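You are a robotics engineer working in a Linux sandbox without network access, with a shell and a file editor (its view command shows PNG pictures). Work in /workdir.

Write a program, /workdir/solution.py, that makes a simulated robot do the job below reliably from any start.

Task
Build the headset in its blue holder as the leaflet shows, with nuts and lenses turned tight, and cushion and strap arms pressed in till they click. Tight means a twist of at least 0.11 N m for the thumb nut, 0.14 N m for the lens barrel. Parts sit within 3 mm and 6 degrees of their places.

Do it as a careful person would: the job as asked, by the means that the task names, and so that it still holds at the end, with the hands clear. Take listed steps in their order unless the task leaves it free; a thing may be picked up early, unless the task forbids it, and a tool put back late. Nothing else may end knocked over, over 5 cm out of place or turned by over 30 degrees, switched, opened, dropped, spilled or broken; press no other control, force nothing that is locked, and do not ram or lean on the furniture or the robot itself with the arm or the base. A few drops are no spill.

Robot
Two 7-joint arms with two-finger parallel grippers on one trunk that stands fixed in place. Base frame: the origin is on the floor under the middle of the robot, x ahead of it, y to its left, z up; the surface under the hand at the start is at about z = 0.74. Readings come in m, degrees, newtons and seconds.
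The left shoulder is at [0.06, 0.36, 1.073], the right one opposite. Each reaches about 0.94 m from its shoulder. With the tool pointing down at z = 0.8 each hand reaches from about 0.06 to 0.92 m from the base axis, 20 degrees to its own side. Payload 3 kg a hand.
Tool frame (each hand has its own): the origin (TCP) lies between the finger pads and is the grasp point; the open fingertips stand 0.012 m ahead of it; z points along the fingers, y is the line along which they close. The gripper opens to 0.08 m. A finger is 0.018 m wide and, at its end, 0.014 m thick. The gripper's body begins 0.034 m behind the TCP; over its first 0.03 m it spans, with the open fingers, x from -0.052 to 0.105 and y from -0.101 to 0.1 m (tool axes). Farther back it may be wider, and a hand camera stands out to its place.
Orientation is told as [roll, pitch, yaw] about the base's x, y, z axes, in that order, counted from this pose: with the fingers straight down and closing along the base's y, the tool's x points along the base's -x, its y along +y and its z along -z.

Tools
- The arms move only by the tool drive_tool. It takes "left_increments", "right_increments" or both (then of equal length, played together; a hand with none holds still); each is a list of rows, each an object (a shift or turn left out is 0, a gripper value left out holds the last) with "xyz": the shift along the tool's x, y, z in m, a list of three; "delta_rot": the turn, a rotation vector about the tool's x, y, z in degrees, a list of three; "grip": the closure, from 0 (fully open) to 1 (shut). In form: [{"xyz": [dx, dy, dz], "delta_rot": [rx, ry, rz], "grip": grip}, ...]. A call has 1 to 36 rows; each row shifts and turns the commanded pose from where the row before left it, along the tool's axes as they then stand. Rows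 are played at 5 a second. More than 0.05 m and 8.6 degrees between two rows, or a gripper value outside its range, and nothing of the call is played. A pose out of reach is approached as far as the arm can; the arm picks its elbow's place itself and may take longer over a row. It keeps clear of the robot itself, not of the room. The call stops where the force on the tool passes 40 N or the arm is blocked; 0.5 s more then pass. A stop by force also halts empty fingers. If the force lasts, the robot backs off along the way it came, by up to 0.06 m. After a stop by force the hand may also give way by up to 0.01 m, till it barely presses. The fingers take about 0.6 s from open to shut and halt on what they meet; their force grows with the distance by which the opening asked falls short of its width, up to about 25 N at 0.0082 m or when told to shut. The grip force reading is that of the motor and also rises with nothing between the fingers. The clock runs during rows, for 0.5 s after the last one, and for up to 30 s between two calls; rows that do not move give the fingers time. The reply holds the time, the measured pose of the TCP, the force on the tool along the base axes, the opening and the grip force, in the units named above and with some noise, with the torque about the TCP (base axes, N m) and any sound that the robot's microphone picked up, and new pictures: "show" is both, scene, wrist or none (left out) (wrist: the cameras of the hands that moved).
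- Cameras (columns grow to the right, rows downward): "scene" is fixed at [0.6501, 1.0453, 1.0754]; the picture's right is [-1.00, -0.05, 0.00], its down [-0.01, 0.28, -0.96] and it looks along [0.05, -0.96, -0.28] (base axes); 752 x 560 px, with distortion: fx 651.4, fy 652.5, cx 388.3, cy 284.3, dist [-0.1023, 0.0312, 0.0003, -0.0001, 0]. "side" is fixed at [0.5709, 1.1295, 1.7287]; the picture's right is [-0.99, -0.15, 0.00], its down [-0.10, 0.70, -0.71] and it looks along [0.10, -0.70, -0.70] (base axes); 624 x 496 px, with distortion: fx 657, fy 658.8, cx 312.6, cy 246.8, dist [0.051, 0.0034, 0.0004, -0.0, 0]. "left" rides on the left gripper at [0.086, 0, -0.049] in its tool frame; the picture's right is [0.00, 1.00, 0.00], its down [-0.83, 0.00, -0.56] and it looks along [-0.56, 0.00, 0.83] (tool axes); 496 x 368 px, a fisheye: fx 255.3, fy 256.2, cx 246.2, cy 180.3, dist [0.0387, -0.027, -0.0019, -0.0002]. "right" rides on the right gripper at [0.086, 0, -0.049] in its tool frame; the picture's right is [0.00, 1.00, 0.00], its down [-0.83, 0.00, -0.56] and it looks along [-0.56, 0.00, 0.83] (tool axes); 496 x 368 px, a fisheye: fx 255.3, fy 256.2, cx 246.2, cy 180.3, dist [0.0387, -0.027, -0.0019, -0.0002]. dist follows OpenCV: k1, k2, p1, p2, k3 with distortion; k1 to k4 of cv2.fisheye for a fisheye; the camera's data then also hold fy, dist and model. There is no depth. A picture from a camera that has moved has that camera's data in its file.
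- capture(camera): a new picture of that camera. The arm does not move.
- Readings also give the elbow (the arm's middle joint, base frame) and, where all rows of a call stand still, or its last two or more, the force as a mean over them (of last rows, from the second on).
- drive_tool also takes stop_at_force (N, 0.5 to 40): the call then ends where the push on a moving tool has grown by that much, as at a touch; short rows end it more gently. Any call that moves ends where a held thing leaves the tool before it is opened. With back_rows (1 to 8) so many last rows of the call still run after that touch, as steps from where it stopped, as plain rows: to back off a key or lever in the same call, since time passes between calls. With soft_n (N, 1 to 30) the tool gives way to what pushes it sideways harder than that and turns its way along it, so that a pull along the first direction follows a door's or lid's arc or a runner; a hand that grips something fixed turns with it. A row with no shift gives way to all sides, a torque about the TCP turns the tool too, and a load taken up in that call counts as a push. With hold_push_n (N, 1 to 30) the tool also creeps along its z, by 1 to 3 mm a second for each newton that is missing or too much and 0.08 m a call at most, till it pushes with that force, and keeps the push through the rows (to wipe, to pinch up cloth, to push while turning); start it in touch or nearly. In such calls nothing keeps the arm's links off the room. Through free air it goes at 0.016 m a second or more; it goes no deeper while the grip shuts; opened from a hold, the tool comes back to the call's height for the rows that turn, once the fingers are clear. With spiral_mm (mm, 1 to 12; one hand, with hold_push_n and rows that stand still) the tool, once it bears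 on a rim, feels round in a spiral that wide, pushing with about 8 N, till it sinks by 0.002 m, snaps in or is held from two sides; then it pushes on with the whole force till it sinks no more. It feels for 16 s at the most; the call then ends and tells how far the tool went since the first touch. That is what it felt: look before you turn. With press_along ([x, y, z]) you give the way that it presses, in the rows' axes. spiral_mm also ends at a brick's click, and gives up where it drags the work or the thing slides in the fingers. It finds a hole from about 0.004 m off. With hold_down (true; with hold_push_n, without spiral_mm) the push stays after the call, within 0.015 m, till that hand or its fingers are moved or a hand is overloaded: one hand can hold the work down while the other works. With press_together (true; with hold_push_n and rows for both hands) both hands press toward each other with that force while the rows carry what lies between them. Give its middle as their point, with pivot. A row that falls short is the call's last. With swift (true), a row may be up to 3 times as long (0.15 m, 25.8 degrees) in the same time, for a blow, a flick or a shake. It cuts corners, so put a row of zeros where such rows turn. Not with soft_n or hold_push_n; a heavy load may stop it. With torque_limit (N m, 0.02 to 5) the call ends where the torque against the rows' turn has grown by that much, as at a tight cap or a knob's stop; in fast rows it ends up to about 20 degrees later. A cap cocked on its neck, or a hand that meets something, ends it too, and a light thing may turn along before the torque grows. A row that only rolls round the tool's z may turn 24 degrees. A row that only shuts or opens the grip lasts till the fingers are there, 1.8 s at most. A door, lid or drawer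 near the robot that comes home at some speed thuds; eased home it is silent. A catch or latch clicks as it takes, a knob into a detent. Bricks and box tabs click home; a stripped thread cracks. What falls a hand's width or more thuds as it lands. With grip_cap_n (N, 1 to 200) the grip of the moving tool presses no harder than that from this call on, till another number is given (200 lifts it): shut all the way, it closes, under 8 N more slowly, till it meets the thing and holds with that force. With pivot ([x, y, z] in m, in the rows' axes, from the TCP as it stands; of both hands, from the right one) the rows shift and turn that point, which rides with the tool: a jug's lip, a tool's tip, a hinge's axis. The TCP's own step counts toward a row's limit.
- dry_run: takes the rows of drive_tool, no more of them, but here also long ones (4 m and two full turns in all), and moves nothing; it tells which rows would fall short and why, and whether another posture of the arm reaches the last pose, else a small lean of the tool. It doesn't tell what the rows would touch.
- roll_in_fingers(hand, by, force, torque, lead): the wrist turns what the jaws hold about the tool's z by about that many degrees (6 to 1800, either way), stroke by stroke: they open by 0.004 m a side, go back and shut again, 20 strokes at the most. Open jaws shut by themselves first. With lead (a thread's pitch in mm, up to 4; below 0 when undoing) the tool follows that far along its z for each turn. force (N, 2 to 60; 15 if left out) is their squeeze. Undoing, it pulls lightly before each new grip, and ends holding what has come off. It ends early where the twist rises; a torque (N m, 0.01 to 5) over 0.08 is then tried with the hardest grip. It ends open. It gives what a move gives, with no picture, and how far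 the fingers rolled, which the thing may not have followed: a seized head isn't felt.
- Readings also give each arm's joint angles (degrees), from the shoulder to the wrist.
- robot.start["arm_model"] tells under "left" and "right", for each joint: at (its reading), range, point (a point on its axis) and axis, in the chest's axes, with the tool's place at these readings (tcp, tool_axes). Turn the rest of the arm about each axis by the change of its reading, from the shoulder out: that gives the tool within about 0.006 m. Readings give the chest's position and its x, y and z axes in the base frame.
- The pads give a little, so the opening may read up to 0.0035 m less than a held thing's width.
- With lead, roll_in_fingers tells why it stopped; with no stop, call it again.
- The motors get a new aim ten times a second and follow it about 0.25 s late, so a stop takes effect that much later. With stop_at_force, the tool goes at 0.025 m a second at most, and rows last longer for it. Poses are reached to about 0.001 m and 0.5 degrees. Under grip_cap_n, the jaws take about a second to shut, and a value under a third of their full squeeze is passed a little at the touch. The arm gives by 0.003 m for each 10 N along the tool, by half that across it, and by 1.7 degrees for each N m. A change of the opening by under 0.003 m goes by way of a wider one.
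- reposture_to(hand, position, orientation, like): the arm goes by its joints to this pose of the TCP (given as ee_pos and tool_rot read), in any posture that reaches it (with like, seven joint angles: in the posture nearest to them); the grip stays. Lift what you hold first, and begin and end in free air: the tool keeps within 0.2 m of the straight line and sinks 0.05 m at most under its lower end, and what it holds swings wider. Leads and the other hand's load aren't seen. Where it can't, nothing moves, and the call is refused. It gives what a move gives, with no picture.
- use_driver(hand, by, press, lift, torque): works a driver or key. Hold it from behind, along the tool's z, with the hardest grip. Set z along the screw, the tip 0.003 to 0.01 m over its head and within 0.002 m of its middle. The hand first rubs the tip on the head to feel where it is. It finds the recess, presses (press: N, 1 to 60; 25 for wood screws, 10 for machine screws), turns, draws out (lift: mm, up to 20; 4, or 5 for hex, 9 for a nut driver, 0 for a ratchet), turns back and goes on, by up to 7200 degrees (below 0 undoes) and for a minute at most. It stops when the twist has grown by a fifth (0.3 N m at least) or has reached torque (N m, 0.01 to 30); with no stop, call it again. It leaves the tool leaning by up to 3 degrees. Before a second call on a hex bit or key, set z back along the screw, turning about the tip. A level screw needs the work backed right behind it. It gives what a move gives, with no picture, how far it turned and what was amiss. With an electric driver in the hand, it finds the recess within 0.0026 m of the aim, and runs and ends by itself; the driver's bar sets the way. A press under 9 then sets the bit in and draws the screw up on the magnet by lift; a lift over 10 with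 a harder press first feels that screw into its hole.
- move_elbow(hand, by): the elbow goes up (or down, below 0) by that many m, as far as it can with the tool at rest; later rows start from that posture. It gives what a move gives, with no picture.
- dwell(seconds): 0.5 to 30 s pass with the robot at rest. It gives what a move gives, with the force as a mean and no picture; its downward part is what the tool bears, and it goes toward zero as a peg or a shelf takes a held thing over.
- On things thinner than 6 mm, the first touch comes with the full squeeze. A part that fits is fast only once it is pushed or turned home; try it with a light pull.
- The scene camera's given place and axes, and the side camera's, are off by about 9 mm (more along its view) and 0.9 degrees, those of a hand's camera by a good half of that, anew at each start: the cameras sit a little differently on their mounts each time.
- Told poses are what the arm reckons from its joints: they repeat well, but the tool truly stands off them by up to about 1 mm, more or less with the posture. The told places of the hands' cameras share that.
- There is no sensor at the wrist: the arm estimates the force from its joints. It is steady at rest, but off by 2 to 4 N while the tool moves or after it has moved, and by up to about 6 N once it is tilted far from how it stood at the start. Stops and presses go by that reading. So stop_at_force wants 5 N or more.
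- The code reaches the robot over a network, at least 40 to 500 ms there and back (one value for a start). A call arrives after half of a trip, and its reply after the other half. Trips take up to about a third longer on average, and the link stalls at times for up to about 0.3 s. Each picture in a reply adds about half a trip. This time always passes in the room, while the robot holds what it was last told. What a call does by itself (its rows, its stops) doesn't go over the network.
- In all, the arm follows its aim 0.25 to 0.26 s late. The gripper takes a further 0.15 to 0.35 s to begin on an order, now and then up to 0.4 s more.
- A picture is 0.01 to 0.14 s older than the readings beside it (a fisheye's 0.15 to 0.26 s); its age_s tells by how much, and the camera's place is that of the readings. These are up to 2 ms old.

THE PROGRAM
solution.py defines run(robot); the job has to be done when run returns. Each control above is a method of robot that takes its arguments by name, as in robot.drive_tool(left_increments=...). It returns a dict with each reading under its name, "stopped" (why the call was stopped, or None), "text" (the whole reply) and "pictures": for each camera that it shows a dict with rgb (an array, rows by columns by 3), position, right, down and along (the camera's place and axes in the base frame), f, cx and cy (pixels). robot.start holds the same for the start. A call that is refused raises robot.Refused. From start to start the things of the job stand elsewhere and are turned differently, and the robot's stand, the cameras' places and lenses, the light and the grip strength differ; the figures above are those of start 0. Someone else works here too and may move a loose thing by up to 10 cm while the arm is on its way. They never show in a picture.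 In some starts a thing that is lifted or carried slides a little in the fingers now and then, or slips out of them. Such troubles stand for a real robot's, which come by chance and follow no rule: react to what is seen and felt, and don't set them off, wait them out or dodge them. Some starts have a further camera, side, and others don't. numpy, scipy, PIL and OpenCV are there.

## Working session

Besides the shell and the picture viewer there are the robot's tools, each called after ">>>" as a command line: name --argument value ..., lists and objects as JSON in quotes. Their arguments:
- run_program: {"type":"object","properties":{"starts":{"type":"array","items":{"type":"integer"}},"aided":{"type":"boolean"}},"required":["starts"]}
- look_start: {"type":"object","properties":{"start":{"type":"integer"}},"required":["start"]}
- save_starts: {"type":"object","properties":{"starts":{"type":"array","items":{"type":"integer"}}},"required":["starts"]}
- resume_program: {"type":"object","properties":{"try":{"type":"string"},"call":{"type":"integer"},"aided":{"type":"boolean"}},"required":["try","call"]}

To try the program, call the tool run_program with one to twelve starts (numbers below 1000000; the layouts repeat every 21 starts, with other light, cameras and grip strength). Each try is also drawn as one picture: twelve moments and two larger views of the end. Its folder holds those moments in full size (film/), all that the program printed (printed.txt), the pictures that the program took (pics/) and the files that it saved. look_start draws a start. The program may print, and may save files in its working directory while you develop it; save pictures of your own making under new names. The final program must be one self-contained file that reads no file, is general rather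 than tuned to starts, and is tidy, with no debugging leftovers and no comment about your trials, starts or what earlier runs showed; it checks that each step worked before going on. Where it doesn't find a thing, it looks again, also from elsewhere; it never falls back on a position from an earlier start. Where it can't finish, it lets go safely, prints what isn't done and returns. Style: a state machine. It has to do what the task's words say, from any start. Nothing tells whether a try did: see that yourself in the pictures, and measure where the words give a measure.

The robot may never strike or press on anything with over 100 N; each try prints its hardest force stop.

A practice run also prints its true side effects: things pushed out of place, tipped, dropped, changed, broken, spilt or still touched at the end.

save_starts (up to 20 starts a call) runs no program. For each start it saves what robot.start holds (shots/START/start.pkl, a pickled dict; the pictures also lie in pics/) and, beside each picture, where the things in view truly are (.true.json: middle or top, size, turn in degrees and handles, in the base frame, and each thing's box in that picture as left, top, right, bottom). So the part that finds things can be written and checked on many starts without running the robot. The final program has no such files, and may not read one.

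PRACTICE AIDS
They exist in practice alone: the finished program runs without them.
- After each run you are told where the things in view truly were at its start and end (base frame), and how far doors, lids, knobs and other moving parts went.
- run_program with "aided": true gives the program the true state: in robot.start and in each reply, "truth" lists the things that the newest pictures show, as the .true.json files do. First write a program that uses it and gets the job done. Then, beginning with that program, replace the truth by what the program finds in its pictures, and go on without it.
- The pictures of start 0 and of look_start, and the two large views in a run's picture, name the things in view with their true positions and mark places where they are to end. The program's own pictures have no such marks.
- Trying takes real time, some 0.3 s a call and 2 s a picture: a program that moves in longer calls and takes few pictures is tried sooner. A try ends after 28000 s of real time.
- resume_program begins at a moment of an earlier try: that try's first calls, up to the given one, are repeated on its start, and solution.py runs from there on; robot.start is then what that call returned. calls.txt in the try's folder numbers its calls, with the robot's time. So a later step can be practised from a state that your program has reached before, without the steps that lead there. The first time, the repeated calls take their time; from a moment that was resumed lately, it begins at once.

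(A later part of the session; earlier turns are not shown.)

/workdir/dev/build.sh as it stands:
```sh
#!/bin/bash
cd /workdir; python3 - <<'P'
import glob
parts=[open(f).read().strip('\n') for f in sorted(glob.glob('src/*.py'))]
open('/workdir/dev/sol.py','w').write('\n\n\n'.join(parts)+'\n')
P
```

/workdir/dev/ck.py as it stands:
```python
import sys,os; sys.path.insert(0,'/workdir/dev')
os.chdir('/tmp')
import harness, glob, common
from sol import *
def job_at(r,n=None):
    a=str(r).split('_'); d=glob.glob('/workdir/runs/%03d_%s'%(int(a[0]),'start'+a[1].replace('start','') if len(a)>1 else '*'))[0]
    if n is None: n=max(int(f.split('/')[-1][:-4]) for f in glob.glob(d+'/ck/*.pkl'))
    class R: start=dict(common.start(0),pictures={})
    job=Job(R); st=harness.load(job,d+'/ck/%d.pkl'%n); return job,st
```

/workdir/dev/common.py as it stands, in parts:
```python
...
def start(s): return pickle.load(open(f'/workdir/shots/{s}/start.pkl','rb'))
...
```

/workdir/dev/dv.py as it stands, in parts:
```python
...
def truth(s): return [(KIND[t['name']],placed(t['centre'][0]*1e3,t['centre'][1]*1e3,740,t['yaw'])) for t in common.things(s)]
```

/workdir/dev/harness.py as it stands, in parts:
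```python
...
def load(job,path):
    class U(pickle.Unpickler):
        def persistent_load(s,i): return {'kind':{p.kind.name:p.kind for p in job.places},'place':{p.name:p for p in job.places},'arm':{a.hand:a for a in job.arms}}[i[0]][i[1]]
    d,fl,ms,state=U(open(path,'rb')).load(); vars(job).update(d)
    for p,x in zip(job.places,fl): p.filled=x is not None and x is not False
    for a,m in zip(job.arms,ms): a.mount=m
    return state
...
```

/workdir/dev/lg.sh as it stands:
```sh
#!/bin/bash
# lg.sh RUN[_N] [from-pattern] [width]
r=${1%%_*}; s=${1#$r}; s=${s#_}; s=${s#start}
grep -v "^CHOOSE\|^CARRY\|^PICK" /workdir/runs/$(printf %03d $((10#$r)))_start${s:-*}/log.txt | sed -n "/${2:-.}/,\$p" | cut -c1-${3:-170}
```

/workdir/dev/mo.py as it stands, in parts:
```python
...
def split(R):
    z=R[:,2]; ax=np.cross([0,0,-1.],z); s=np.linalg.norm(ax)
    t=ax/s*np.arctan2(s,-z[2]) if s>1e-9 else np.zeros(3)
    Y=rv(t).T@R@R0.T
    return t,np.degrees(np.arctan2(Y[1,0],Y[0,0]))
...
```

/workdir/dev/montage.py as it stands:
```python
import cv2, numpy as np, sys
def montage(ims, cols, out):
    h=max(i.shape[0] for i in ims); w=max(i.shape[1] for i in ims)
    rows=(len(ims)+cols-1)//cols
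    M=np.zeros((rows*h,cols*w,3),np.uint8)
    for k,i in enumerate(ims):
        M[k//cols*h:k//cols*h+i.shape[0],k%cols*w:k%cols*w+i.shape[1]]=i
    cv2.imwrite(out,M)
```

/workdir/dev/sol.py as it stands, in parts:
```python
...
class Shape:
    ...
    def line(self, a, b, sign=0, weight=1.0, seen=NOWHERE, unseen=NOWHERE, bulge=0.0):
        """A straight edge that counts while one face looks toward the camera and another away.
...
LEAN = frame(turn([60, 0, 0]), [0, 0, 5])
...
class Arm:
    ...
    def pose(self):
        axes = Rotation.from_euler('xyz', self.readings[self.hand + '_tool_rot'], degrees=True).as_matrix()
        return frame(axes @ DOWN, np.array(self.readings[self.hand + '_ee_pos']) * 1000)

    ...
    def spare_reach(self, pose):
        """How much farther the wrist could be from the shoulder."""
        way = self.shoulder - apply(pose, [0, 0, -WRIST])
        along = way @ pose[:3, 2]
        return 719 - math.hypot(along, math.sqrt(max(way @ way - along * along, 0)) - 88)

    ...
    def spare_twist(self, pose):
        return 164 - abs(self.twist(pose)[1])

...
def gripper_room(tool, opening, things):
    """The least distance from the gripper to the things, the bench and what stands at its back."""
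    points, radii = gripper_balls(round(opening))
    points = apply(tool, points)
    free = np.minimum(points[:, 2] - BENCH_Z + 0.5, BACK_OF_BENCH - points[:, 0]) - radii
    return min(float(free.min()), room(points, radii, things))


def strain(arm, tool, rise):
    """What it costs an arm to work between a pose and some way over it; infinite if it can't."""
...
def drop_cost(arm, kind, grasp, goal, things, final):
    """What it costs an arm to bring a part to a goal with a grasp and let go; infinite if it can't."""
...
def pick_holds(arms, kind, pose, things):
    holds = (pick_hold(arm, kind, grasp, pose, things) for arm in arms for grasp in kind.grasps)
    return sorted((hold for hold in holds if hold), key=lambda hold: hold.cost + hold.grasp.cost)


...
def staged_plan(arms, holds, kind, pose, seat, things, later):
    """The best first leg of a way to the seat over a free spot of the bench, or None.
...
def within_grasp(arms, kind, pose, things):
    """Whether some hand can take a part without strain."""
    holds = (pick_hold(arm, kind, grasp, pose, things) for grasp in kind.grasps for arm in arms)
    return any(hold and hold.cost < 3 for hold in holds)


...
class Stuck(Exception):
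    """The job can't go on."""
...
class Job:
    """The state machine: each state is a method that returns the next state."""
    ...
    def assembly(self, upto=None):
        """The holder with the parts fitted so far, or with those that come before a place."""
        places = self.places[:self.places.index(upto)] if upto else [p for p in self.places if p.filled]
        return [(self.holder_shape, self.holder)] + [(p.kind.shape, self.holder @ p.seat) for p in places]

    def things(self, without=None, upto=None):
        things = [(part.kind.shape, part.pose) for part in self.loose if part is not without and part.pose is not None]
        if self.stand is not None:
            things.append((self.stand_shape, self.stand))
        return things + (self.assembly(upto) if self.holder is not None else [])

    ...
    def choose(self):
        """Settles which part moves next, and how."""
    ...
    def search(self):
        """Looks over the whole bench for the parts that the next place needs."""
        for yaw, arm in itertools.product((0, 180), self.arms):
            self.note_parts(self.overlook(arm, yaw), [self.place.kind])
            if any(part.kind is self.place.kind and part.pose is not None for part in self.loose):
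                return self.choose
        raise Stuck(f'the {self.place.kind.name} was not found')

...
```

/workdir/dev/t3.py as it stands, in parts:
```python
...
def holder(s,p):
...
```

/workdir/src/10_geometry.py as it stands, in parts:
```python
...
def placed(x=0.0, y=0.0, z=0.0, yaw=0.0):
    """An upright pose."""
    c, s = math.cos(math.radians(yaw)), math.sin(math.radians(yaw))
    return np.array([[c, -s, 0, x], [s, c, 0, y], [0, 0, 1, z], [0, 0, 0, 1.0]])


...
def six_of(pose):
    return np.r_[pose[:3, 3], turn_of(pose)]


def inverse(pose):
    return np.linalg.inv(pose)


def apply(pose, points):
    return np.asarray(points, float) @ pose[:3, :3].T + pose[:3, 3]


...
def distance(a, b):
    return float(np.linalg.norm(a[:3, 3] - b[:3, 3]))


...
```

View /workdir/v/a.png

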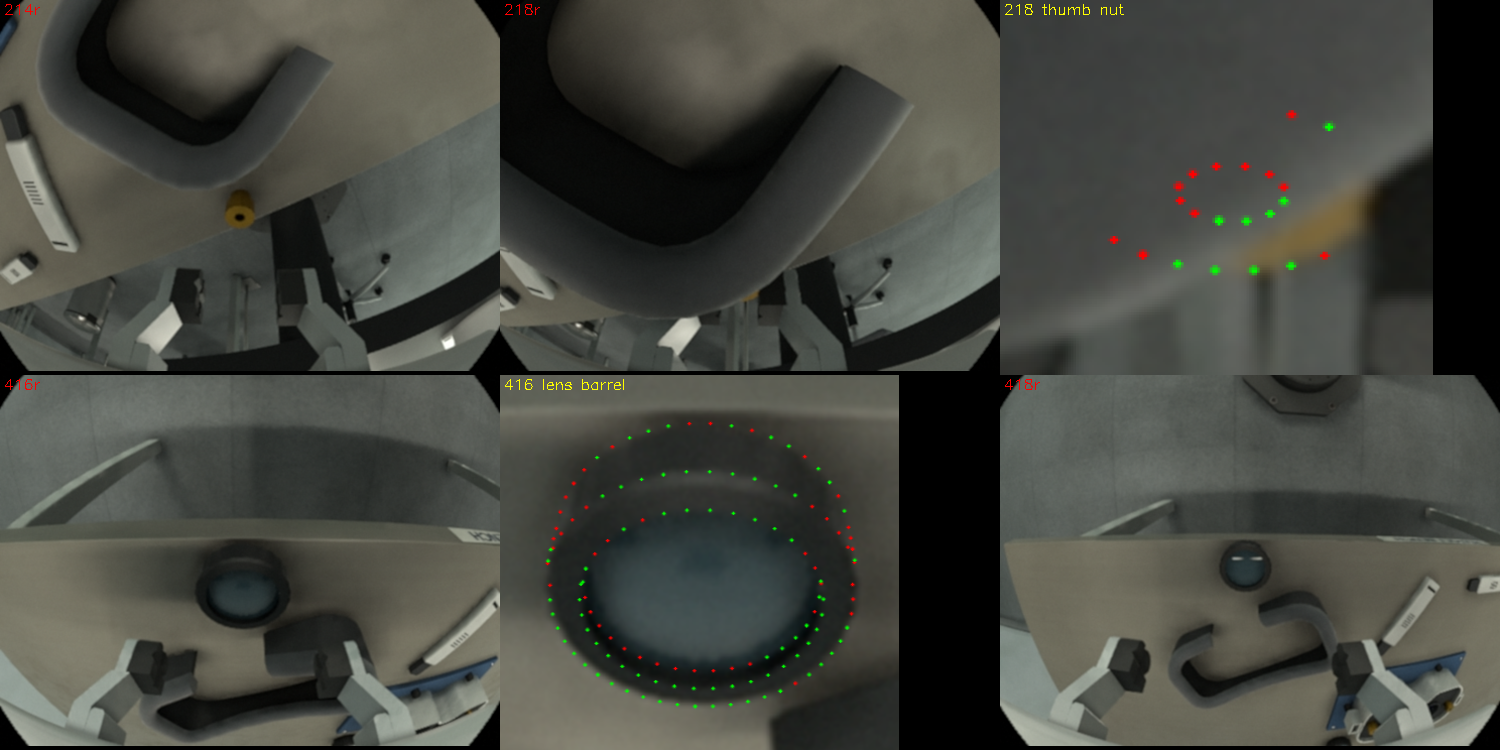

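```bash
cd /workdir; dev/lg.sh 26_16 "APPROACH.*housing" 200 | head -64; grep -h "TRUE visor housing" runs/02[0-5]*/log.txt runs/026_start7/log.txt | tail -3
```

```text
APPROACH @173 visor housing <- visor housing right tilt 40 final cost 3.3 open 39 [822.8 -232.5 -87.7]
  #174 347s L 18r  [399.2 469.6 1010.7] [-0.2 0.0 0.0] w48.8 F [0.0 -0.3 0.2] Tz 0.02 q7 -15 
  #175 354s R 32r  [827.8 -231.1 821.6] [-0.2 39.9 -178.0] w39.3 F [1.5 0.7 -0.4] Tz -0.05 q7 -135 
      TRUE visor housing [0.823, -0.232, 0.757] yaw -88.0 tilt 0 [0.74, 0.774]
     fit p176 visor housing sup 0.52 n536 [-1.00 0.88 -0.30 0.00 -0.00 -0.08]
  #177 355s R 3r  [828.3 -230.6 798.4] [-0.2 39.9 -178.0] w39.3 F [1.6 1.6 -1.8] Tz -0.03 q7 -133 
  #178 357s R 7r saf=8.0 [828.5 -231.1 777.4] [-0.2 39.9 -178.0] w39.3 F [3.4 0.3 -0.9] Tz 0.16 q7 -132 
  #179 359s R 2r  [828.8 -231.0 777.9] [-0.2 40.0 -177.5] w23.8 F [2.7 -0.5 0.2] Tz 0.14 q7 -133 
      TRUE visor housing [0.825, -0.232, 0.757] yaw -87.0 tilt 0 [0.74, 0.774]
     fit p180 visor housing sup 0.44 n457 [0.22 1.06 -0.09 -0.01 -0.00 0.18]
  #181 364s R 21r  [764.9 149.4 830.5] pg[-0.26 -0.39 31.51 0.09 -0.00 0.18] w23.6 F [2.6 2.7 -2.2] Tz -0.04 q7 -116 
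INSERT @181
      TRUE visor housing [0.761, 0.149, 0.81] yaw -90.0 tilt 0 [0.793, 0.827]
     fit p182 visor housing sup 0.52 n458 [-0.05 -0.08 -0.57 -0.15 0.00 0.10]
     fit p182 visor housing sup 0.58 n458 [-0.01 -0.13 -1.01 -0.15 0.09 0.12]
     fit p182 cover sup 0.36 n81 [-0.86 0.66 0.38 -0.00 -0.00 -0.07]
  #183 365s R 2r  [766.0 150.2 823.8] pg[-0.47 0.03 23.80 0.08 0.15 -0.03] w23.6 F [2.2 0.2 -2.9] Tz 0.19 q7 -115 
  #184 368s R 14r saf=8.0 [766.2 149.9 811.7] pg[-0.44 0.30 11.69 0.18 0.53 -0.11] w23.0 F [2.1 1.8 1.2] Tz -0.05 q7 -115 STOP 10 force
  #185 373s R 20r saf=24.0 [765.4 149.8 809.1] pg[0.36 -0.83 9.14 -0.32 -0.47 0.06] w23.0 F [1.1 0.8 -0.4] Tz 0.02 q7 -116 
  #186 374s R 2r  [765.8 150.0 809.5] pg[0.22 -0.44 9.54 -0.32 -0.54 0.09] w23.0 F [-0.8 0.3 -2.2] Tz 0.01 q7 -116 
  #187 376s R 7r saf=8.0 [765.7 150.1 803.8] pg[-0.04 -0.27 3.81 0.08 -0.31 0.19] w22.6 F [3.5 0.4 1.3] Tz -0.03 q7 -115 STOP 7 force
      TRUE visor housing [0.761, 0.15, 0.781] yaw -90.0 tilt 1 [0.762, 0.801]
     fit p188 visor housing sup 0.36 n453 [0.21 -0.11 0.02 -0.20 -0.04 -0.10]
     fit p188 visor housing sup 0.52 n453 [0.03 -0.17 -2.22 -1.22 -0.20 0.03]
     fit p188 cover sup 0.42 n50 [-0.71 -0.60 0.22 0.00 -0.00 -0.06]
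  #189 378s R 2r  [765.7 150.1 803.8] [0.5 40.0 180.0] w29.6 F [3.6 0.3 0.4] Tz -0.01 q7 -115 
INSPECT @189
  #190 379s R 4r  [765.8 149.6 843.3] [0.5 40.0 180.0] w29.6 F [2.3 1.9 -0.9] Tz -0.14 q7 -116 
      TRUE visor housing [0.761, 0.15, 0.781] yaw -90.0 tilt 1 [0.762, 0.801]
     fit p191 cover sup 0.41 n46 [-0.08 -0.00 0.02 0.00 0.00 0.04]
     fit p191 visor housing sup 0.40 n529 [-0.15 0.31 0.21 -0.07 -0.05 0.14]
     fit p191 visor housing sup 0.57 n530 [-0.13 0.30 1.98 0.09 1.15 0.20]
APPROACH @191 left thumb nut <- thumb nut left tilt 0 final cost 0.0 open 30 [580.7 -75.7 -0.0]
  #192 388s R 32r  [399.8 -469.7 1010.9] [-0.3 0.1 -0.1] w29.6 F [0.2 2.0 -2.8] Tz -0.02 q7 2 
  #193 394s L 23r  [580.0 -76.7 807.4] [-0.1 0.1 -0.1] w29.8 F [0.4 1.0 1.3] Tz 0.05 q7 49 
      TRUE thumb nut [0.581, -0.076, 0.748] yaw 164.0 tilt 0 [0.74, 0.757]
     fit p194 thumb nut sup 0.73 n72 [0.61 0.05 -0.03 -0.00 0.00 0.00]
  #195 395s L 3r  [581.0 -76.7 784.0] [-0.1 0.1 -0.1] w29.8 F [1.4 0.2 0.4] Tz 0.17 q7 49 
  #196 397s L 7r saf=8.0 [581.0 -75.9 761.7] [-0.1 0.1 -0.1] w29.8 F [1.0 0.3 1.3] Tz 0.17 q7 50 
  #197 398s L 2r  [581.0 -75.9 761.7] [-0.1 0.1 -0.1] w14.3 F [1.0 0.7 1.5] Tz 0.23 q7 50 
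      TRUE thumb nut [0.581, -0.076, 0.749] yaw 160.0 tilt 0 [0.74, 0.757]
     fit p198 thumb nut sup 0.79 n47 [-0.50 -0.14 -0.04 -0.00 -0.00 -0.00]
  #199 403s L 19r  [760.4 223.9 835.3] pg[-0.73 -1.48 26.06 0.40 -0.00 0.54] w14.3 F [0.9 -0.8 1.2] Tz 0.01 q7 -64 
INSERT @199
      TRUE thumb nut [0.761, 0.224, 0.822] yaw 70.0 tilt 0 [0.814, 0.831]
     fit p200 thumb nut sup 0.72 n46 [-0.01 0.05 -0.04 0.00 0.01 -0.00]
     fit p200 thumb nut sup 0.71 n48 [0.10 0.04 -0.12 -0.00 -0.01 0.00]
     fit p200 visor housing sup 0.32 n362 [3.29 0.08 0.62 0.00 0.04 -0.16]
  #201 404s L 2r  [760.6 220.0 827.9] pg[-0.09 -1.54 18.62 0.20 -0.09 0.30] w14.3 F [2.4 -1.2 1.2] Tz 0.08 q7 -64 
  #202 406s L 11r saf=8.0 [760.9 220.3 823.7] pg[-0.39 -1.29 14.42 0.10 -0.09 0.30] w14.3 F [0.6 -0.4 1.3] Tz 0.09 q7 -64 STOP 5 force
  #203 411s L 20r saf=24.0 [763.3 219.0 823.4] pg[0.72 1.17 14.12 0.21 0.31 -0.20] w14.3 F [1.8 1.1 4.2] Tz -0.11 q7 -65 
  #204 412s L 2r  [762.2 219.8 823.5] pg[-0.10 -0.02 14.22 0.01 0.41 -0.20] w14.3 F [1.8 0.6 1.0] Tz -0.03 q7 -65 
  #205 413s L 10r saf=8.0 [762.5 219.7 823.3] pg[-0.01 0.29 14.02 0.01 0.41 -0.20] w14.3 F [1.9 1.2 -0.5] Tz 0.01 q7 -65 STOP 4 force
      TRUE thumb nut [0.762, 0.22, 0.81] yaw 68.0 tilt 3 [0.801, 0.819]
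     fit p206 thumb nut sup 0.68 n47 [0.09 0.03 0.11 0.01 0.00 -0.00]
     fit p206 thumb nut sup 0.69 n49 [0.16 0.02 0.10 0.02 0.49 -0.00]
     fit p206 visor housing sup 0.27 n344 [0.56 0.00 0.36 0.00 0.01 -0.07]
  #207 415s L 3r  [761.9 219.9 829.7] pg[0.08 -0.25 20.53 0.11 -0.09 -0.20] w14.3 F [1.8 0.4 0.7] Tz -0.07 q7 -65 
INSERT @207
      TRUE thumb nut [0.762, 0.22, 0.817] yaw 68.0 tilt 2 [0.808, 0.826]
     fit p208 thumb nut sup 0.69 n47 [0.03 0.01 0.01 0.01 -0.00 0.00]
     fit p208 thumb nut sup 0.69 n47 [0.15 0.00 -0.07 0.01 0.04 0.00]
     fit p208 visor housing sup 0.28 n348 [0.70 0.04 0.19 0.00 0.02 -0.03]
  #209 416s L 2r  [762.0 219.9 826.6] pg[0.12 -0.10 17.43 0.22 -0.09 0.30] w14.3 F [1.4 0.6 0.7] Tz 0.09 q7 -64 
      TRUE visor housing [0.759, 0.048, 0.811] yaw -91.0 tilt 0 [0.793, 0.828]
      TRUE visor housing [0.76, 0.048, 0.779] yaw -90.0 tilt 0 [0.762, 0.796]
      TRUE visor housing [0.76, 0.048, 0.779] yaw -90.0 tilt 0 [0.762, 0.796]
```

```bash
cd /workdir; cat > dev/plantest.py <<'E'
from dv import *
import time,sys,sol
LAY=pickle.load(open('/workdir/dev/layouts.pkl','rb'))
NAME={'board':'main board','battery':'battery','fan':'fan','carrier':'screen carrier','housing':'visor housing','camera':'camera module','screen':'eye screen','nut':'thumb nut','lens':'lens barrel','strap':'strap arm','cushion':'face cushion'}
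def mkjob(s):
    class R: start=dict(common.start(0),pictures={})
    job=Job(R); job.holder=placed(761,round(LAY[s][0][1,3]/50)*50,740,-90); job.stand=placed(955,job.holder[1,3],740,-90)@LEAN
    for k,p in truth(s): next(q for q in job.loose if q.kind.name==NAME[k] and q.pose is None).pose=p
    return job
if __name__=='__main__':
  for s in map(int,sys.argv[1:]):
    t0=time.time(); job=mkjob(s); out=[]
    for it in range(60):
        try:
            t1=time.time(); st=job.choose()
            if st is None: break
            if st.__name__!='approach': raise Stuck(st.__name__)
        except Stuck as e:
            job.part=next(p for p in job.loose if p.kind is job.place.kind); out.append('!!%s NONE %s!!'%(job.part.kind.name,job.part.pose is not None and six_of(job.part.pose)[[0,1,5]].round())); job.place.filled=True; job.loose.remove(job.part); continue
        P=job.plan
        if not P.final or P.cost>=3 or time.time()-t1>5: out.append('%s:%s%d/%.0f%s%s'%(job.part.kind.name.split()[-1][:3],P.arm.hand[0].upper(),P.grasp.tilt,P.cost,'' if P.final else '>(%d,%d)'%tuple(P.goal[:2,3]),'' if time.time()-t1<5 else '{%.0fs}'%(time.time()-t1)))
        if P.final: job.place.filled=True; job.loose.remove(job.part)
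        else: job.part.pose=P.goal
    print(s,'y%d'%job.holder[1,3],' '.join(out),'%.0fs'%(time.time()-t0),flush=True)
E
dev/build.sh; cd dev; python3 -c "
import pickle;L=pickle.load(open('layouts.pkl','rb'));print(len(L),type(L[0]),len(L[0]),type(L[0][1]))"
export OMP_NUM_THREADS=1; (python3 plantest.py 0 1 2 3 4 5 6 7 8 9 10 > /tmp/a.txt 2>&1 &  python3 plantest.py 11 12 13 14 15 16 17 18 19 20 > /tmp/b.txt 2>&1; wait); cat /tmp/a.txt /tmp/b.txt
```

```text
21 <class 'tuple'> 2 <class 'numpy.ndarray'>
Still running in the background as job /tmp/bash_jobs.1000/9fed564230b5 (pid 5084).
```

```bash
cat /tmp/a.txt /tmp/b.txt; top -bn1 | head -12
```

```text
0 y100 nut:L30/2>(630,-60) scr:L20/3 nut:L0/0{6s} bar:R0/1>(610,-20){19s} bar:L0/0{9s} bar:R0/0>(590,-140){8s} !!strap arm NONE [670.  33. -85.]!! 61s
1 y0 car:L50/6>(770,220) scr:L10/2>(610,200) hou:R0/4>(790,-220) nut:L0/0{13s} bar:L0/3{21s} !!strap arm NONE [671. -13. -87.]!! 60s
2 y50 arm:R0/2>(750,-320) car:L30/4>(630,100) scr:L40/4 hou:R0/4>(650,-420) nut:L0/0{10s} arm:L0/1>(570,100) 36s
3 y-50 arm:L0/1>(590,20) car:L40/5>(670,120) scr:L30/3>(690,120) nut:R0/0>(630,-140){24s} nut:L0/0{17s} bar:R0/2{20s} 72s
4 y-50 scr:L30/3>(590,120) arm:R0/1>(570,-240){5s} car:L-10/5>(730,120) scr:L20/2>(690,120) nut:L0/0{18s} bar:R0/2{17s} 51s
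5 y0 arm:L20/1>(630,200) fan:L10/2>(630,0) scr:L40/6>(630,0) nut:R0/0>(570,-200){12s} nut:R20/4>(650,-40) bar:L0/1{16s} arm:L0/1>(590,0) 55s
6 y50 arm:R0/1>(550,-80) nut:R0/0>(550,-160){22s} nut:L0/0{12s} bar:L0/2{11s} 62s
7 y50 bar:R40/5>(570,-40) arm:L0/1>(610,20){7s} bat:L20/2>(710,220) hou:R0/4>(790,-240) nut:R0/0>(530,-120){10s} nut:R30/1>(730,-180) bar:L0/0{11s} bar:R0/2>(530,-200){9s} bar:L0/2{9s} arm:L0/1>(590,60) 64s
8 y100 arm:L0/1>(570,-120) car:L50/5>(770,340) hou:R10/1>(590,240) nut:L0/0{11s} nut:R0/0>(590,-180){13s} nut:L0/0{8s} 49s
9 y50 arm:L0/1>(570,-120) scr:L30/4 hou:R-10/1>(750,-380) bar:L0/0{10s} bar:R0/2>(630,-60){8s} bar:L0/2{8s} 43s
10 y-50 arm:L0/1>(610,-180) boa:L10/3 fan:L10/2>(630,100) car:L-20/2>(710,140) scr:L10/2>(650,180) hou:R30/3>(590,100) nut:R0/0>(650,-100){21s} nut:L0/0{19s} bar:R0/2{12s} 68s
11 y0 nut:R30/2>(650,-40) fan:L10/3>(590,240) car:L20/2>(750,220) hou:R-10/3>(690,-360) nut:L0/0{14s} bar:R0/1>(590,-120){23s} bar:L0/1{18s} arm:L0/1>(570,80) arm:L20/4>(590,0) 86s
12 y-50 arm:L0/1>(590,-120){5s} mod:L40/4 fan:L10/2>(650,120) car:L-20/4 scr:L10/2>(590,140) hou:R10/4>(770,-440) nut:L0/0{23s} bar:R0/2{17s} 58s
13 y50 car:L20/4>(750,300) hou:R-20/4>(790,-340) nut:L0/0{11s} bar:L0/2{12s} arm:L0/1>(590,100) arm:L0/1>(610,-60) 45s
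14 y-50 mod:L-20/6 fan:L10/2>(590,120) car:L-20/3 scr:L10/2>(610,140) nut:R0/0>(590,-120){22s} nut:L0/0{19s} bar:R0/2{18s} arm:L0/1>(590,40) !!strap arm NONE [663.  -5. -86.]!! 83s
15 y50 fan:L30/5 car:L-20/4>(750,240) nut:R0/0>(550,-160){26s} nut:L0/0{15s} bar:L0/2{7s} !!strap arm NONE [673.  49. -99.]!! 74s
16 y150 arm:L0/1>(570,-140) bat:L30/3 car:L40/3>(770,340) hou:R40/3 bar:L0/0{7s} bar:L0/2{7s} arm:L0/1>(590,100) 27s
17 y50 arm:L0/1>(610,-20) car:L20/4>(730,240) nut:L0/0{12s} bar:L0/0{10s} bar:R0/2>(630,-100){9s} bar:L0/2{9s} 54s
18 y100 scr:L30/3>(550,220) car:L20/3>(770,300) nut:L0/0{10s} nut:R0/0>(610,-120){10s} nut:L0/0{6s} !!strap arm NONE [660. 139. -76.]!! 47s
19 y-50 arm:L0/1>(530,-200){6s} car:L-20/5>(650,120) scr:L10/2>(630,20) nut:L0/0{19s} bar:R0/2{14s} 47s
20 y0 bat:L30/6>(750,180) fan:L10/2>(610,200) car:L-20/5>(770,220) bar:L0/1{14s} 30s
top - 23:56:42 up  4:14,  0 users,  load average: 0.09, 0.77, 0.74
Tasks: 79 total, 1 running, 78 sleep, 0 d-sleep, 0 stopped, 0 zombie
%Cpu(s):  0.0 us,  2.3 sy,  0.0 ni, 95.3 id,  2.3 wa,  0.0 hi,  0.0 si,  0.0 st 
MiB Mem :   3984.7 total,   3802.4 free,    266.8 used,     78.9 buff/cache     
MiB Swap:      0.0 total,      0.0 free,      0.0 used.   3717.9 avail Mem 

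  PID USER      PR  NI    VIRT    RES    SHR S  %CPU  %MEM     TIME+ COMMAND
    1 root      10 -10   65360  13364   9916 S   0.0   0.3   0:34.44 process_a+
    2 root      20   0       0      0      0 S   0.0   0.0   0:00.00 kthreadd
    3 root      20   0       0      0      0 S   0.0   0.0   0:00.00 pool_work+
    4 root       0 -20       0      0      0 I   0.0   0.0   0:00.00 kworker/R+
    5 root       0 -20       0      0      0 I   0.0   0.0   0:00.00 kworker/R+
```

```bash
cd /workdir/dev; cat > t25.py <<'E'
from plantest import *
import ck
job,st=ck.job_at('26_1'); print(st,six_of(job.stand@inverse(LEAN)),six_of(job.holder))
part=next(p for p in job.loose if p.kind.name=='screen carrier'); k=part.kind
print([(p.kind.name,six_of(p.pose)[[0,1,5]].round()) for p in job.loose if distance(p.pose,part.pose)<200])
arm=job.arms[0]
for g in k.grasps:
    t=part.pose@g.pose
    if strain(arm,t,70)<1e9: print(g.tilt,g.cost,g.firm,round(strain(arm,t,70),1),[round(gripper_room(t,g.width+9,[x]),1) for x in job.things(part) if gripper_room(t,g.width+9,[x])<6])
job=mkjob(0)
for p in job.places[:-1]: p.filled=True
job.loose=[p for p in job.loose if p.kind.name=='strap arm' and abs(p.pose[0,3]-670)<5]; part=job.loose[0]
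H=pick_holds(job.arms,part.kind,part.pose,job.things(part)); print([(h.arm.hand,round(h.cost,1),h.grasp.tilt,h.grasp.firm) for h in H])
print(within_grasp(job.arms,part.kind,part.pose,job.assembly(job.places[-1])))
seat=job.holder@job.places[-1].seat
print([(a.hand,g.tilt,drop_cost(a,part.kind,g,seat,job.things(part),True), round(gripper_room(seat@g.pose,30,job.things(part)),1),round(a.spare_reach(seat@g.pose)),round(a.spare_twist(seat@g.pose))) for a in job.arms for g in part.kind.grasps if g.firm])
E
python3 t25.py
```

```text
choose [872.91 -17.   740.09   0.01  -0.03 -88.66] [760.18  -1.48 740.    -0.    -0.   -90.23]
[('screen carrier', array([919., 334., -49.]))]
40 5.833333333333333 False 1.8 [-2.9]
50 6.166666666666667 False 0.9 [-8.0]
[]
False
[('left', 40, inf, 12.4, -84, -8), ('left', 45, inf, 12.0, -74, -7), ('left', 50, inf, 11.7, -63, -7), ('left', 40, inf, 18.6, -83, -8), ('left', 45, inf, 19.1, -73, -7), ('left', 50, inf, 19.5, -63, -7), ('left', 40, inf, np.float64(25.0), -83, -8), ('left', 45, inf, np.float64(25.0), -73, -7), ('left', 50, inf, np.float64(25.0), -63, -7), ('right', 40, 0.0, 12.4, 72, 134), ('right', 45, 0.0, 12.0, 70, 135), ('right', 50, 0.0, 11.7, 68, 136), ('right', 40, 0.0, 18.6, 73, 134), ('right', 45, 0.0, 19.1, 71, 135), ('right', 50, 0.0, 19.5, 69, 136), ('right', 40, 0.0, np.float64(25.0), 74, 134), ('right', 45, 0.0, np.float64(25.0), 72, 135), ('right', 50, 0.0, np.float64(25.0), 70, 136)]
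```

```bash
cd /workdir/dev; cat > t25.py <<'E'
from plantest import *
for s,xy in ((0,(670,33)),(1,(671,-13)),(14,(663,-5)),(15,(673,49)),(18,(660,139))):
    job=mkjob(s); part=min(job.loose,key=lambda p:np.hypot(*(p.pose[:2,3]-xy))); k=part.kind
    rel=six_of(inverse(job.holder)@part.pose)[[0,1,5]]
    H=pick_holds(job.arms,k,part.pose,job.things(part))
    o=[]
    for g in k.grasps:
        t=part.pose@g.pose
        r=[gripper_room(t,g.width+5,[x]) for x in job.things(part)]
        o.append((round(min(r),1),g.tilt,g.pose[0,3].round(),g.pose[2,3].round(),round(float(gripper_room(t,g.width+5,job.assembly())),1)))
    print(s,rel,len(H),[tuple(map(float,x)) for x in sorted(o)[::-1][:5]])
    if H:
        pl=job.places[-1]; print(staged_plan(job.arms,H,k,part.pose,job.holder@pl.seat,job.things(part),job.things(part,pl)),within_grasp(job.arms,k,part.pose,job.assembly(pl)))
E
python3 t25.py; cat > t26.py <<'E'
from plantest import *
ims=[]
for s in range(21):
    job=mkjob(s); im=np.full((270,600,3),255,np.uint8)
    def px(p): return np.c_[(660-p[:,1])/2,(1020-p[:,0])/2].round().astype(np.int32)
    for sh,pose in job.things()[:-2]+job.assembly():
        for lo,hi,o,h in sh.prisms: cv2.polylines(im,[px(apply(pose,np.c_[o,np.zeros(len(o))]))],True,(0,0,0),1)
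    cv2.line(im,(0,260),(600,260),(0,0,255)); cv2.putText(im,str(s),(3,14),0,.5,(0,0,255),1); ims.append(im)
montage(ims,3,'/workdir/v/a.png')
E
python3 t26.py
```

```text
0 [ 67. -91.   5.] 0 [(1.5, 20.0, 38.0, 22.0, 1.5), (1.5, 20.0, -13.0, 22.0, 1.5), (1.5, 20.0, -31.0, 22.0, 1.5), (1.5, 0.0, 50.0, 20.0, 1.5), (1.5, 0.0, 50.0, 20.0, 1.5)]
1 [ 13. -90.   3.] 0 [(1.5, 20.0, 6.0, 22.0, 1.5), (1.5, 20.0, 4.0, 22.0, 1.5), (1.5, 20.0, -11.0, 22.0, 1.5), (1.5, 20.0, -13.0, 22.0, 1.5), (1.5, 20.0, -29.0, 22.0, 1.5)]
14 [-45. -98.   4.] 0 [(1.5, 20.0, 51.0, 22.0, 1.5), (1.5, 20.0, 49.0, 22.0, 1.5), (1.5, 20.0, 38.0, 22.0, 1.5), (1.5, 20.0, 36.0, 22.0, 1.5), (1.5, 20.0, 23.0, 22.0, 1.5)]
15 [  1. -88.  -9.] 0 [(1.5, 20.0, 36.0, 22.0, 1.5), (1.5, 20.0, 21.0, 22.0, 1.5), (1.5, 20.0, 6.0, 22.0, 1.5), (1.5, 20.0, 4.0, 22.0, 1.5), (1.5, 20.0, -11.0, 22.0, 1.5)]
18 [ -39. -101.   14.] 0 [(5.7, 20.0, -31.0, 22.0, 5.7), (3.5, 20.0, -31.0, 17.0, 3.5), (1.5, 20.0, 51.0, 22.0, 1.5), (1.5, 20.0, 49.0, 22.0, 1.5), (1.5, 20.0, 38.0, 22.0, 1.5)]
```

View /workdir/v/a.png

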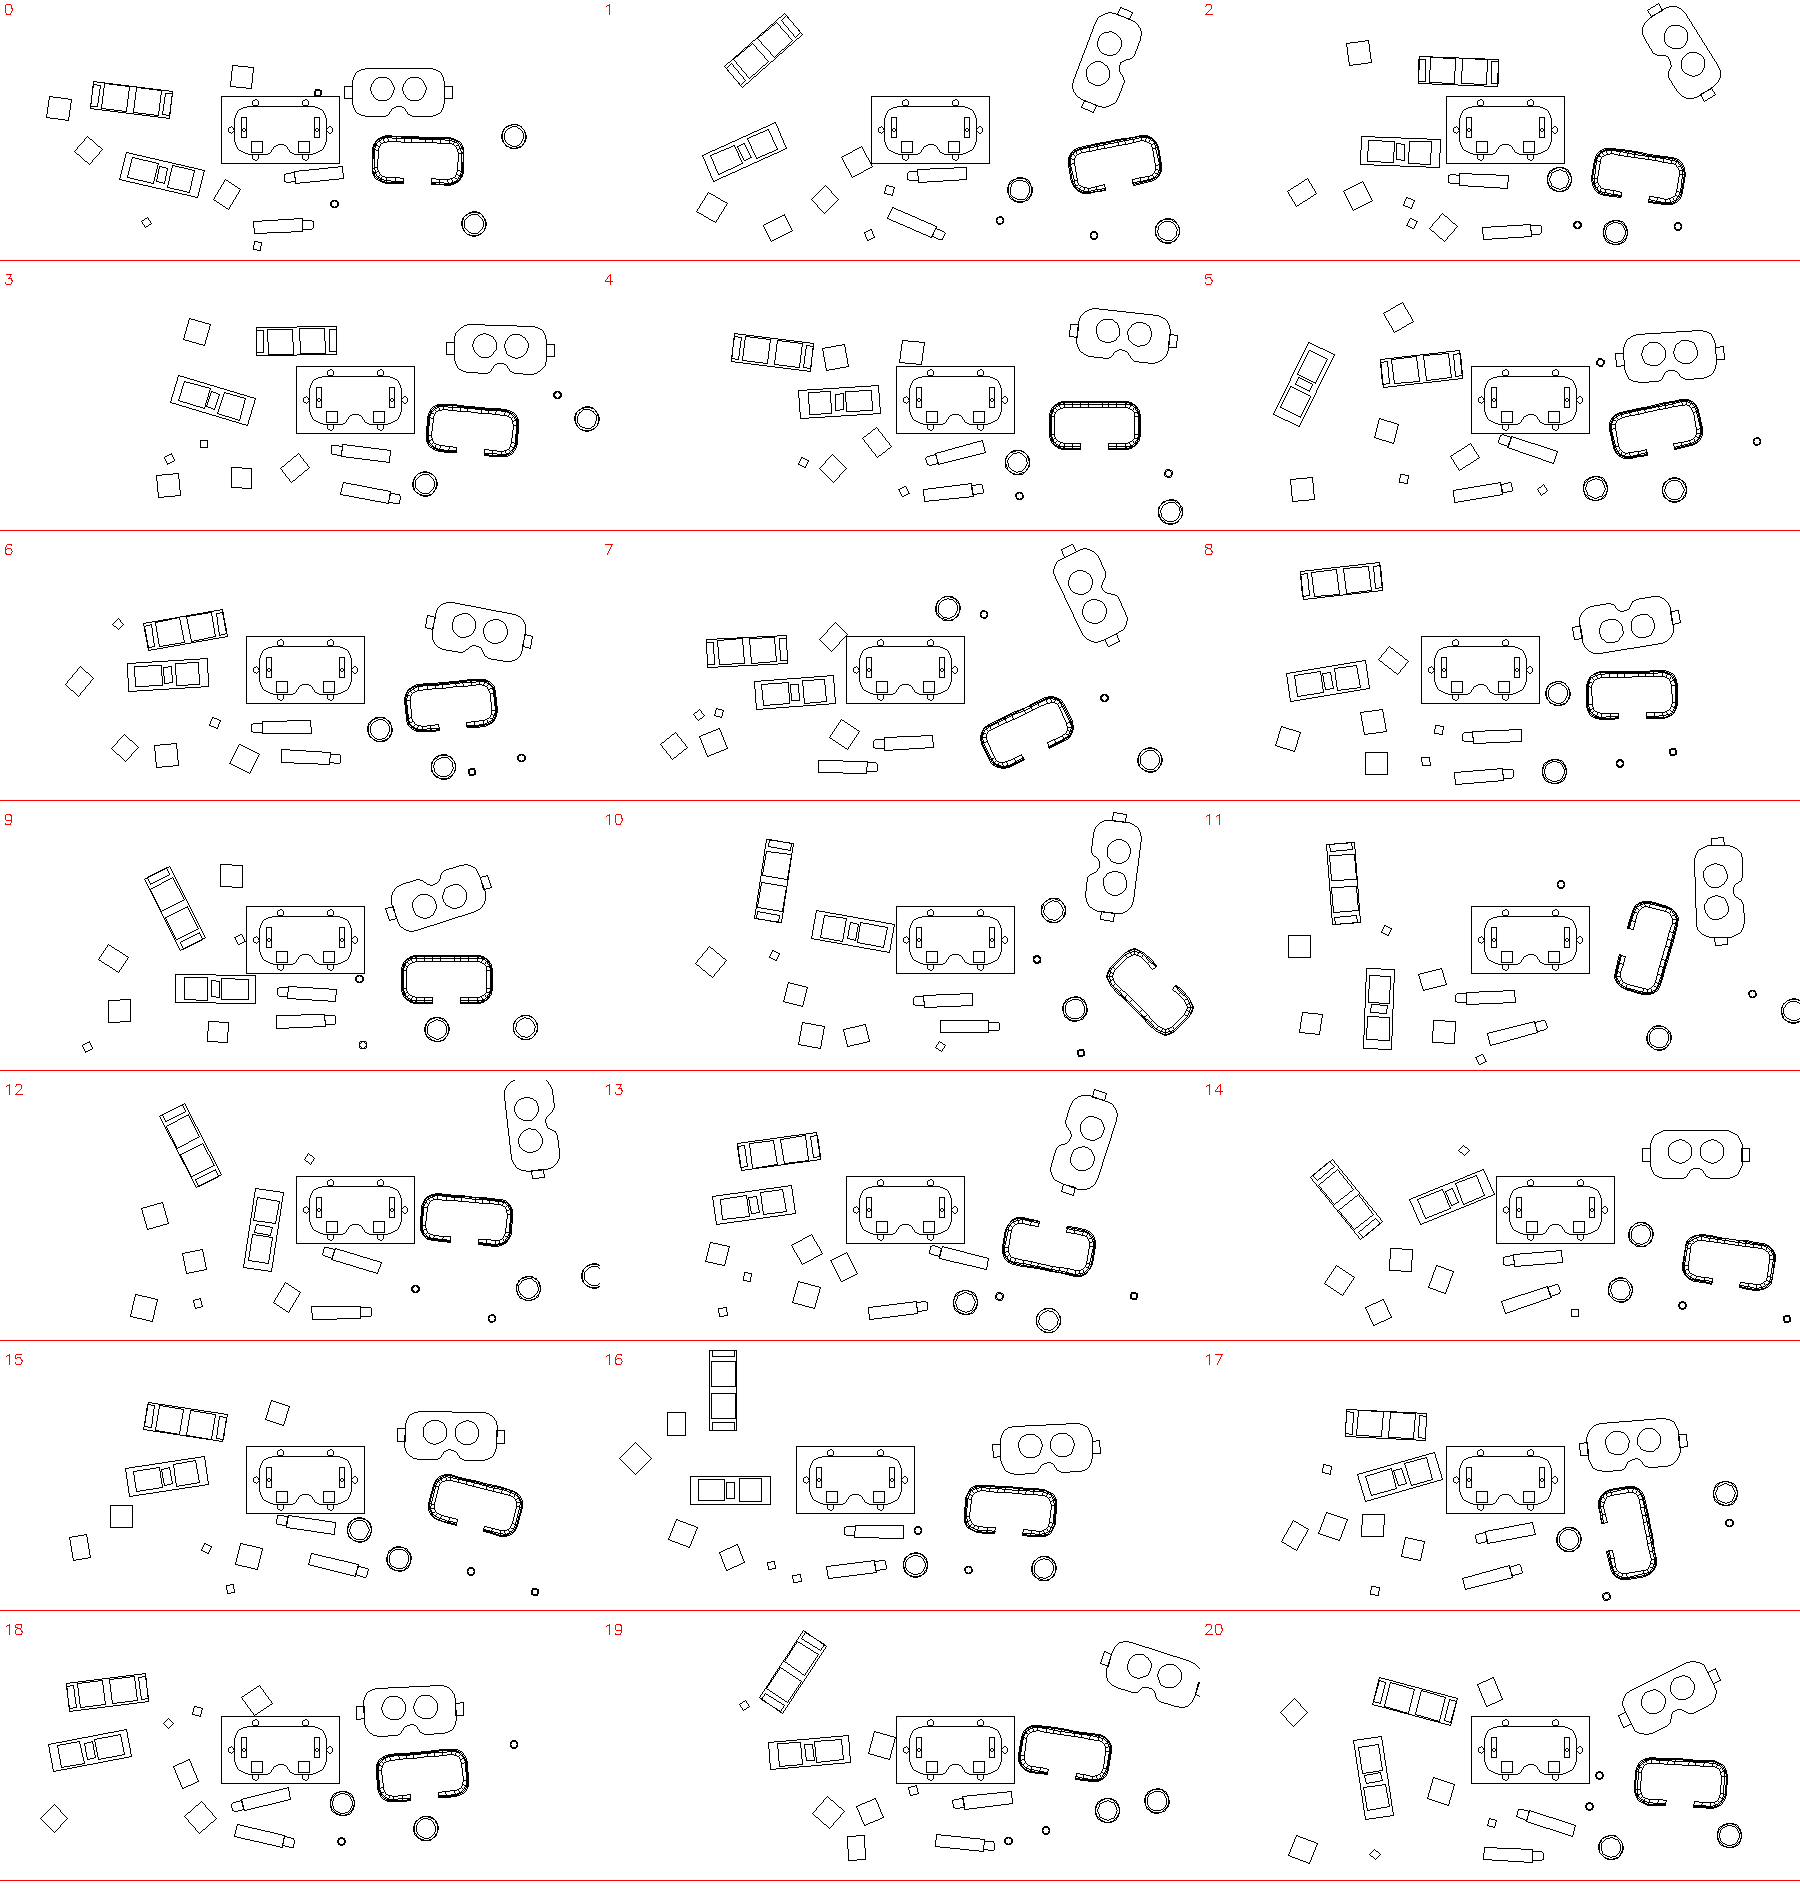

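```bash
cd /workdir; cat > dev/seats.py <<'E'
import sys,re,glob
for pat in sys.argv[1:]:
  for f in sorted(glob.glob('/workdir/runs/%s*/log.txt'%pat)):
    L=open(f).read().split('\n'); name=None; pg=None; n=0
    for i,l in enumerate(L):
        if l.startswith('APPROACH'): name=l.split('<-')[1].split()[:5]; n=0
        if 'saf=24' in l: n+=1
        m=re.search(r'saf=8.*pg\[(\S+) (\S+) (\S+)',l)
        if m: pg=m.group(3)
        if l.startswith('INSPECT'):
            fits=[x.split('sup')[1] for x in L[i+1:i+8] if ' fit ' in x][:3]; tr=[x for x in L[i+1:i+4] if 'TRUE' in x]
            print(f.split('/')[3][:3]+'_'+f.split('/')[3][9:],name and ' '.join(name)[:28],'wig',n,'short',pg,'|',' | '.join(x.split()[0] for x in fits),fits and fits[-1].split('[')[1][:-1],tr and tr[0].split('tilt')[1])
E
python3 dev/seats.py 020 021 022 023 024 025 026
```

```text
021_5 None wig 0 short None | 0.43 | 0.37 | 0.42 1.02 0.09 -0.16 0.47 1.02 -0.01 []
021_5 thumb nut right tilt 0 wig 1 short 5.72 | 0.16 | 0.40 | 0.47 -0.90 0.70 -0.18 -0.95 -0.54 -0.03 []
023_5 None wig 0 short None | 0.58 | 0.17 | 0.18 0.99 -0.75 -0.71 1.45 1.16 -0.13  0 [0.786, 0.808]
023_5 lens barrel right tilt 0 wig 0 short 1.95 | 0.51 | 0.43 | 0.43 0.10 -0.06 -0.36 -0.07 -0.20 -0.02  0 [0.786, 0.808]
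023_5 face cushion right tilt 0 wig 0 short 1.63 | 0.36 | 0.50 | 0.53 -0.34 0.13 1.83 -0.38 -0.32 0.25  0 [0.792, 0.846]
025_5 None wig 0 short None | 0.43 | 0.57 | 0.58 -0.06 0.64 -0.17 0.17 0.69 0.42  0 [0.791, 0.845]
026_1 camera module left tilt 30 wig 0 short -0.36 | 0.81 | 0.76 | 0.77 -0.07 -0.39 -1.33 -0.01 -0.01 0.15  0 [0.752, 0.768]
026_1 camera module left tilt 30 wig 0 short 0.30 | 0.68 | 0.71 | 0.73 0.24 -0.78 0.57 -0.83 0.30 -0.30  0 [0.752, 0.768]
026_1 main board left tilt 10 wig 0 short 0.12 | 0.68 | 0.57 | 0.59 -0.28 0.83 0.57 -0.46 -0.07 0.01  0 [0.756, 0.769]
026_1 fan right tilt -20 final wig 0 short 0.70 | 0.52 | 0.40 | 0.38 -1.70 0.53 2.08 0.04 0.15 0.07  0 [0.758, 0.768]
026_1 battery left tilt -10 final wig 0 short 0.88 | 0.46 | 0.73 | 0.76 0.09 -0.53 0.91 0.01 -0.94 0.24  0 [0.758, 0.768]
026_16 camera module left tilt 30 wig 0 short -0.04 | 0.83 | 0.83 | 0.84 -0.16 -0.72 0.80 -1.09 -0.32 0.73  0 [0.752, 0.768]
026_16 camera module left tilt 30 wig 0 short 0.17 | 0.76 | 0.78 | 0.81 -0.30 0.36 -0.13 1.26 -0.31 -0.00  0 [0.752, 0.768]
026_16 main board left tilt 10 wig 1 short 0.53 | 0.69 | 0.68 | 0.68 0.30 0.33 0.62 0.10 -0.01 0.16  0 [0.756, 0.769]
026_16 fan left tilt 10 final wig 0 short 1.50 | 0.63 | 0.31 | 0.30 0.30 -1.69 0.11 0.08 0.06 -0.19  0 [0.758, 0.768]
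026_16 battery left tilt -20 final wig 1 short 1.92 | 0.57 | 0.67 | 0.74 -0.86 -0.29 1.42 0.19 0.85 0.63  0 [0.758, 0.768]
026_16 screen carrier left tilt 10 wig 0 short 0.75 | 0.75 | 0.57 | 0.58 0.55 -0.06 0.97 0.25 -0.02 0.08  0 [0.758, 0.777]
026_16 eye screen left tilt 10 wig 0 short 1.32 | 0.58 | 0.77 | 0.78 -1.21 -0.63 0.13 0.09 -0.13 -0.08  0 [0.773, 0.782]
026_16 eye screen left tilt 10 wig 0 short 1.75 | 0.59 | 0.74 | 0.75 0.67 -0.67 0.69 0.21 -0.42 -0.46  0 [0.773, 0.782]
026_16 visor housing right tilt 40 wig 1 short 3.81 | 0.41 | 0.40 | 0.57 -0.13 0.30 1.98 0.09 1.15 0.20  1 [0.762, 0.801]
026_7 camera module left tilt 30 wig 0 short 0.01 | 0.80 | 0.72 | 0.74 0.19 0.83 1.15 0.83 0.26 -0.03  0 [0.752, 0.768]
026_7 camera module left tilt 30 wig 0 short -0.04 | 0.71 | 0.71 | 0.72 0.18 0.38 0.08 1.24 0.17 0.45  0 [0.752, 0.768]
026_7 main board left tilt 10 wig 1 short 0.26 | 0.75 | 0.51 | 0.52 0.02 0.41 0.11 -0.52 -0.23 0.04  0 [0.756, 0.769]
026_7 fan left tilt 0 final wig 0 short 0.48 | 0.55 | 0.21 | 0.35 0.64 0.99 0.96 0.02 1.43 -0.34  0 [0.758, 0.768]
026_7 battery left tilt 0 final wig 0 short 0.69 | 0.50 | 0.68 | 0.76 -0.40 -0.19 1.21 0.28 -1.37 0.11  0 [0.758, 0.768]
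026_7 screen carrier left tilt 0 wig 0 short 0.45 | 0.65 | 0.55 | 0.56 0.44 -0.47 0.85 0.03 -0.10 0.01  0 [0.758, 0.777]
026_7 eye screen left tilt 10 wig 0 short 1.73 | 0.51 | 0.74 | 0.74 0.89 -1.58 0.41 -0.15 -0.23 0.08  0 [0.773, 0.782]
026_7 eye screen left tilt -10 wig 0 short 1.54 | 0.36 | 0.65 | 0.72 1.02 -0.30 0.99 -1.36 -0.44 0.51  0 [0.773, 0.782]
026_7 visor housing right tilt 20 wig 0 short -0.05 | 0.57 | 0.53 | 0.56 1.09 -1.16 -0.24 -0.28 -0.21 0.38  0 [0.762, 0.796]
026_7 thumb nut left tilt 0 wig 0 short 4.94 | 0.62 | 0.64 | 0.69 -0.31 0.63 -1.03 -0.68 -0.53 -0.03  0 [0.788, 0.805]
026_7 thumb nut right tilt 0 wig 0 short 5.38 | 0.57 | 0.67 | 0.70 0.44 -0.13 -0.91 0.43 0.75 -0.02  0 [0.788, 0.805]
```

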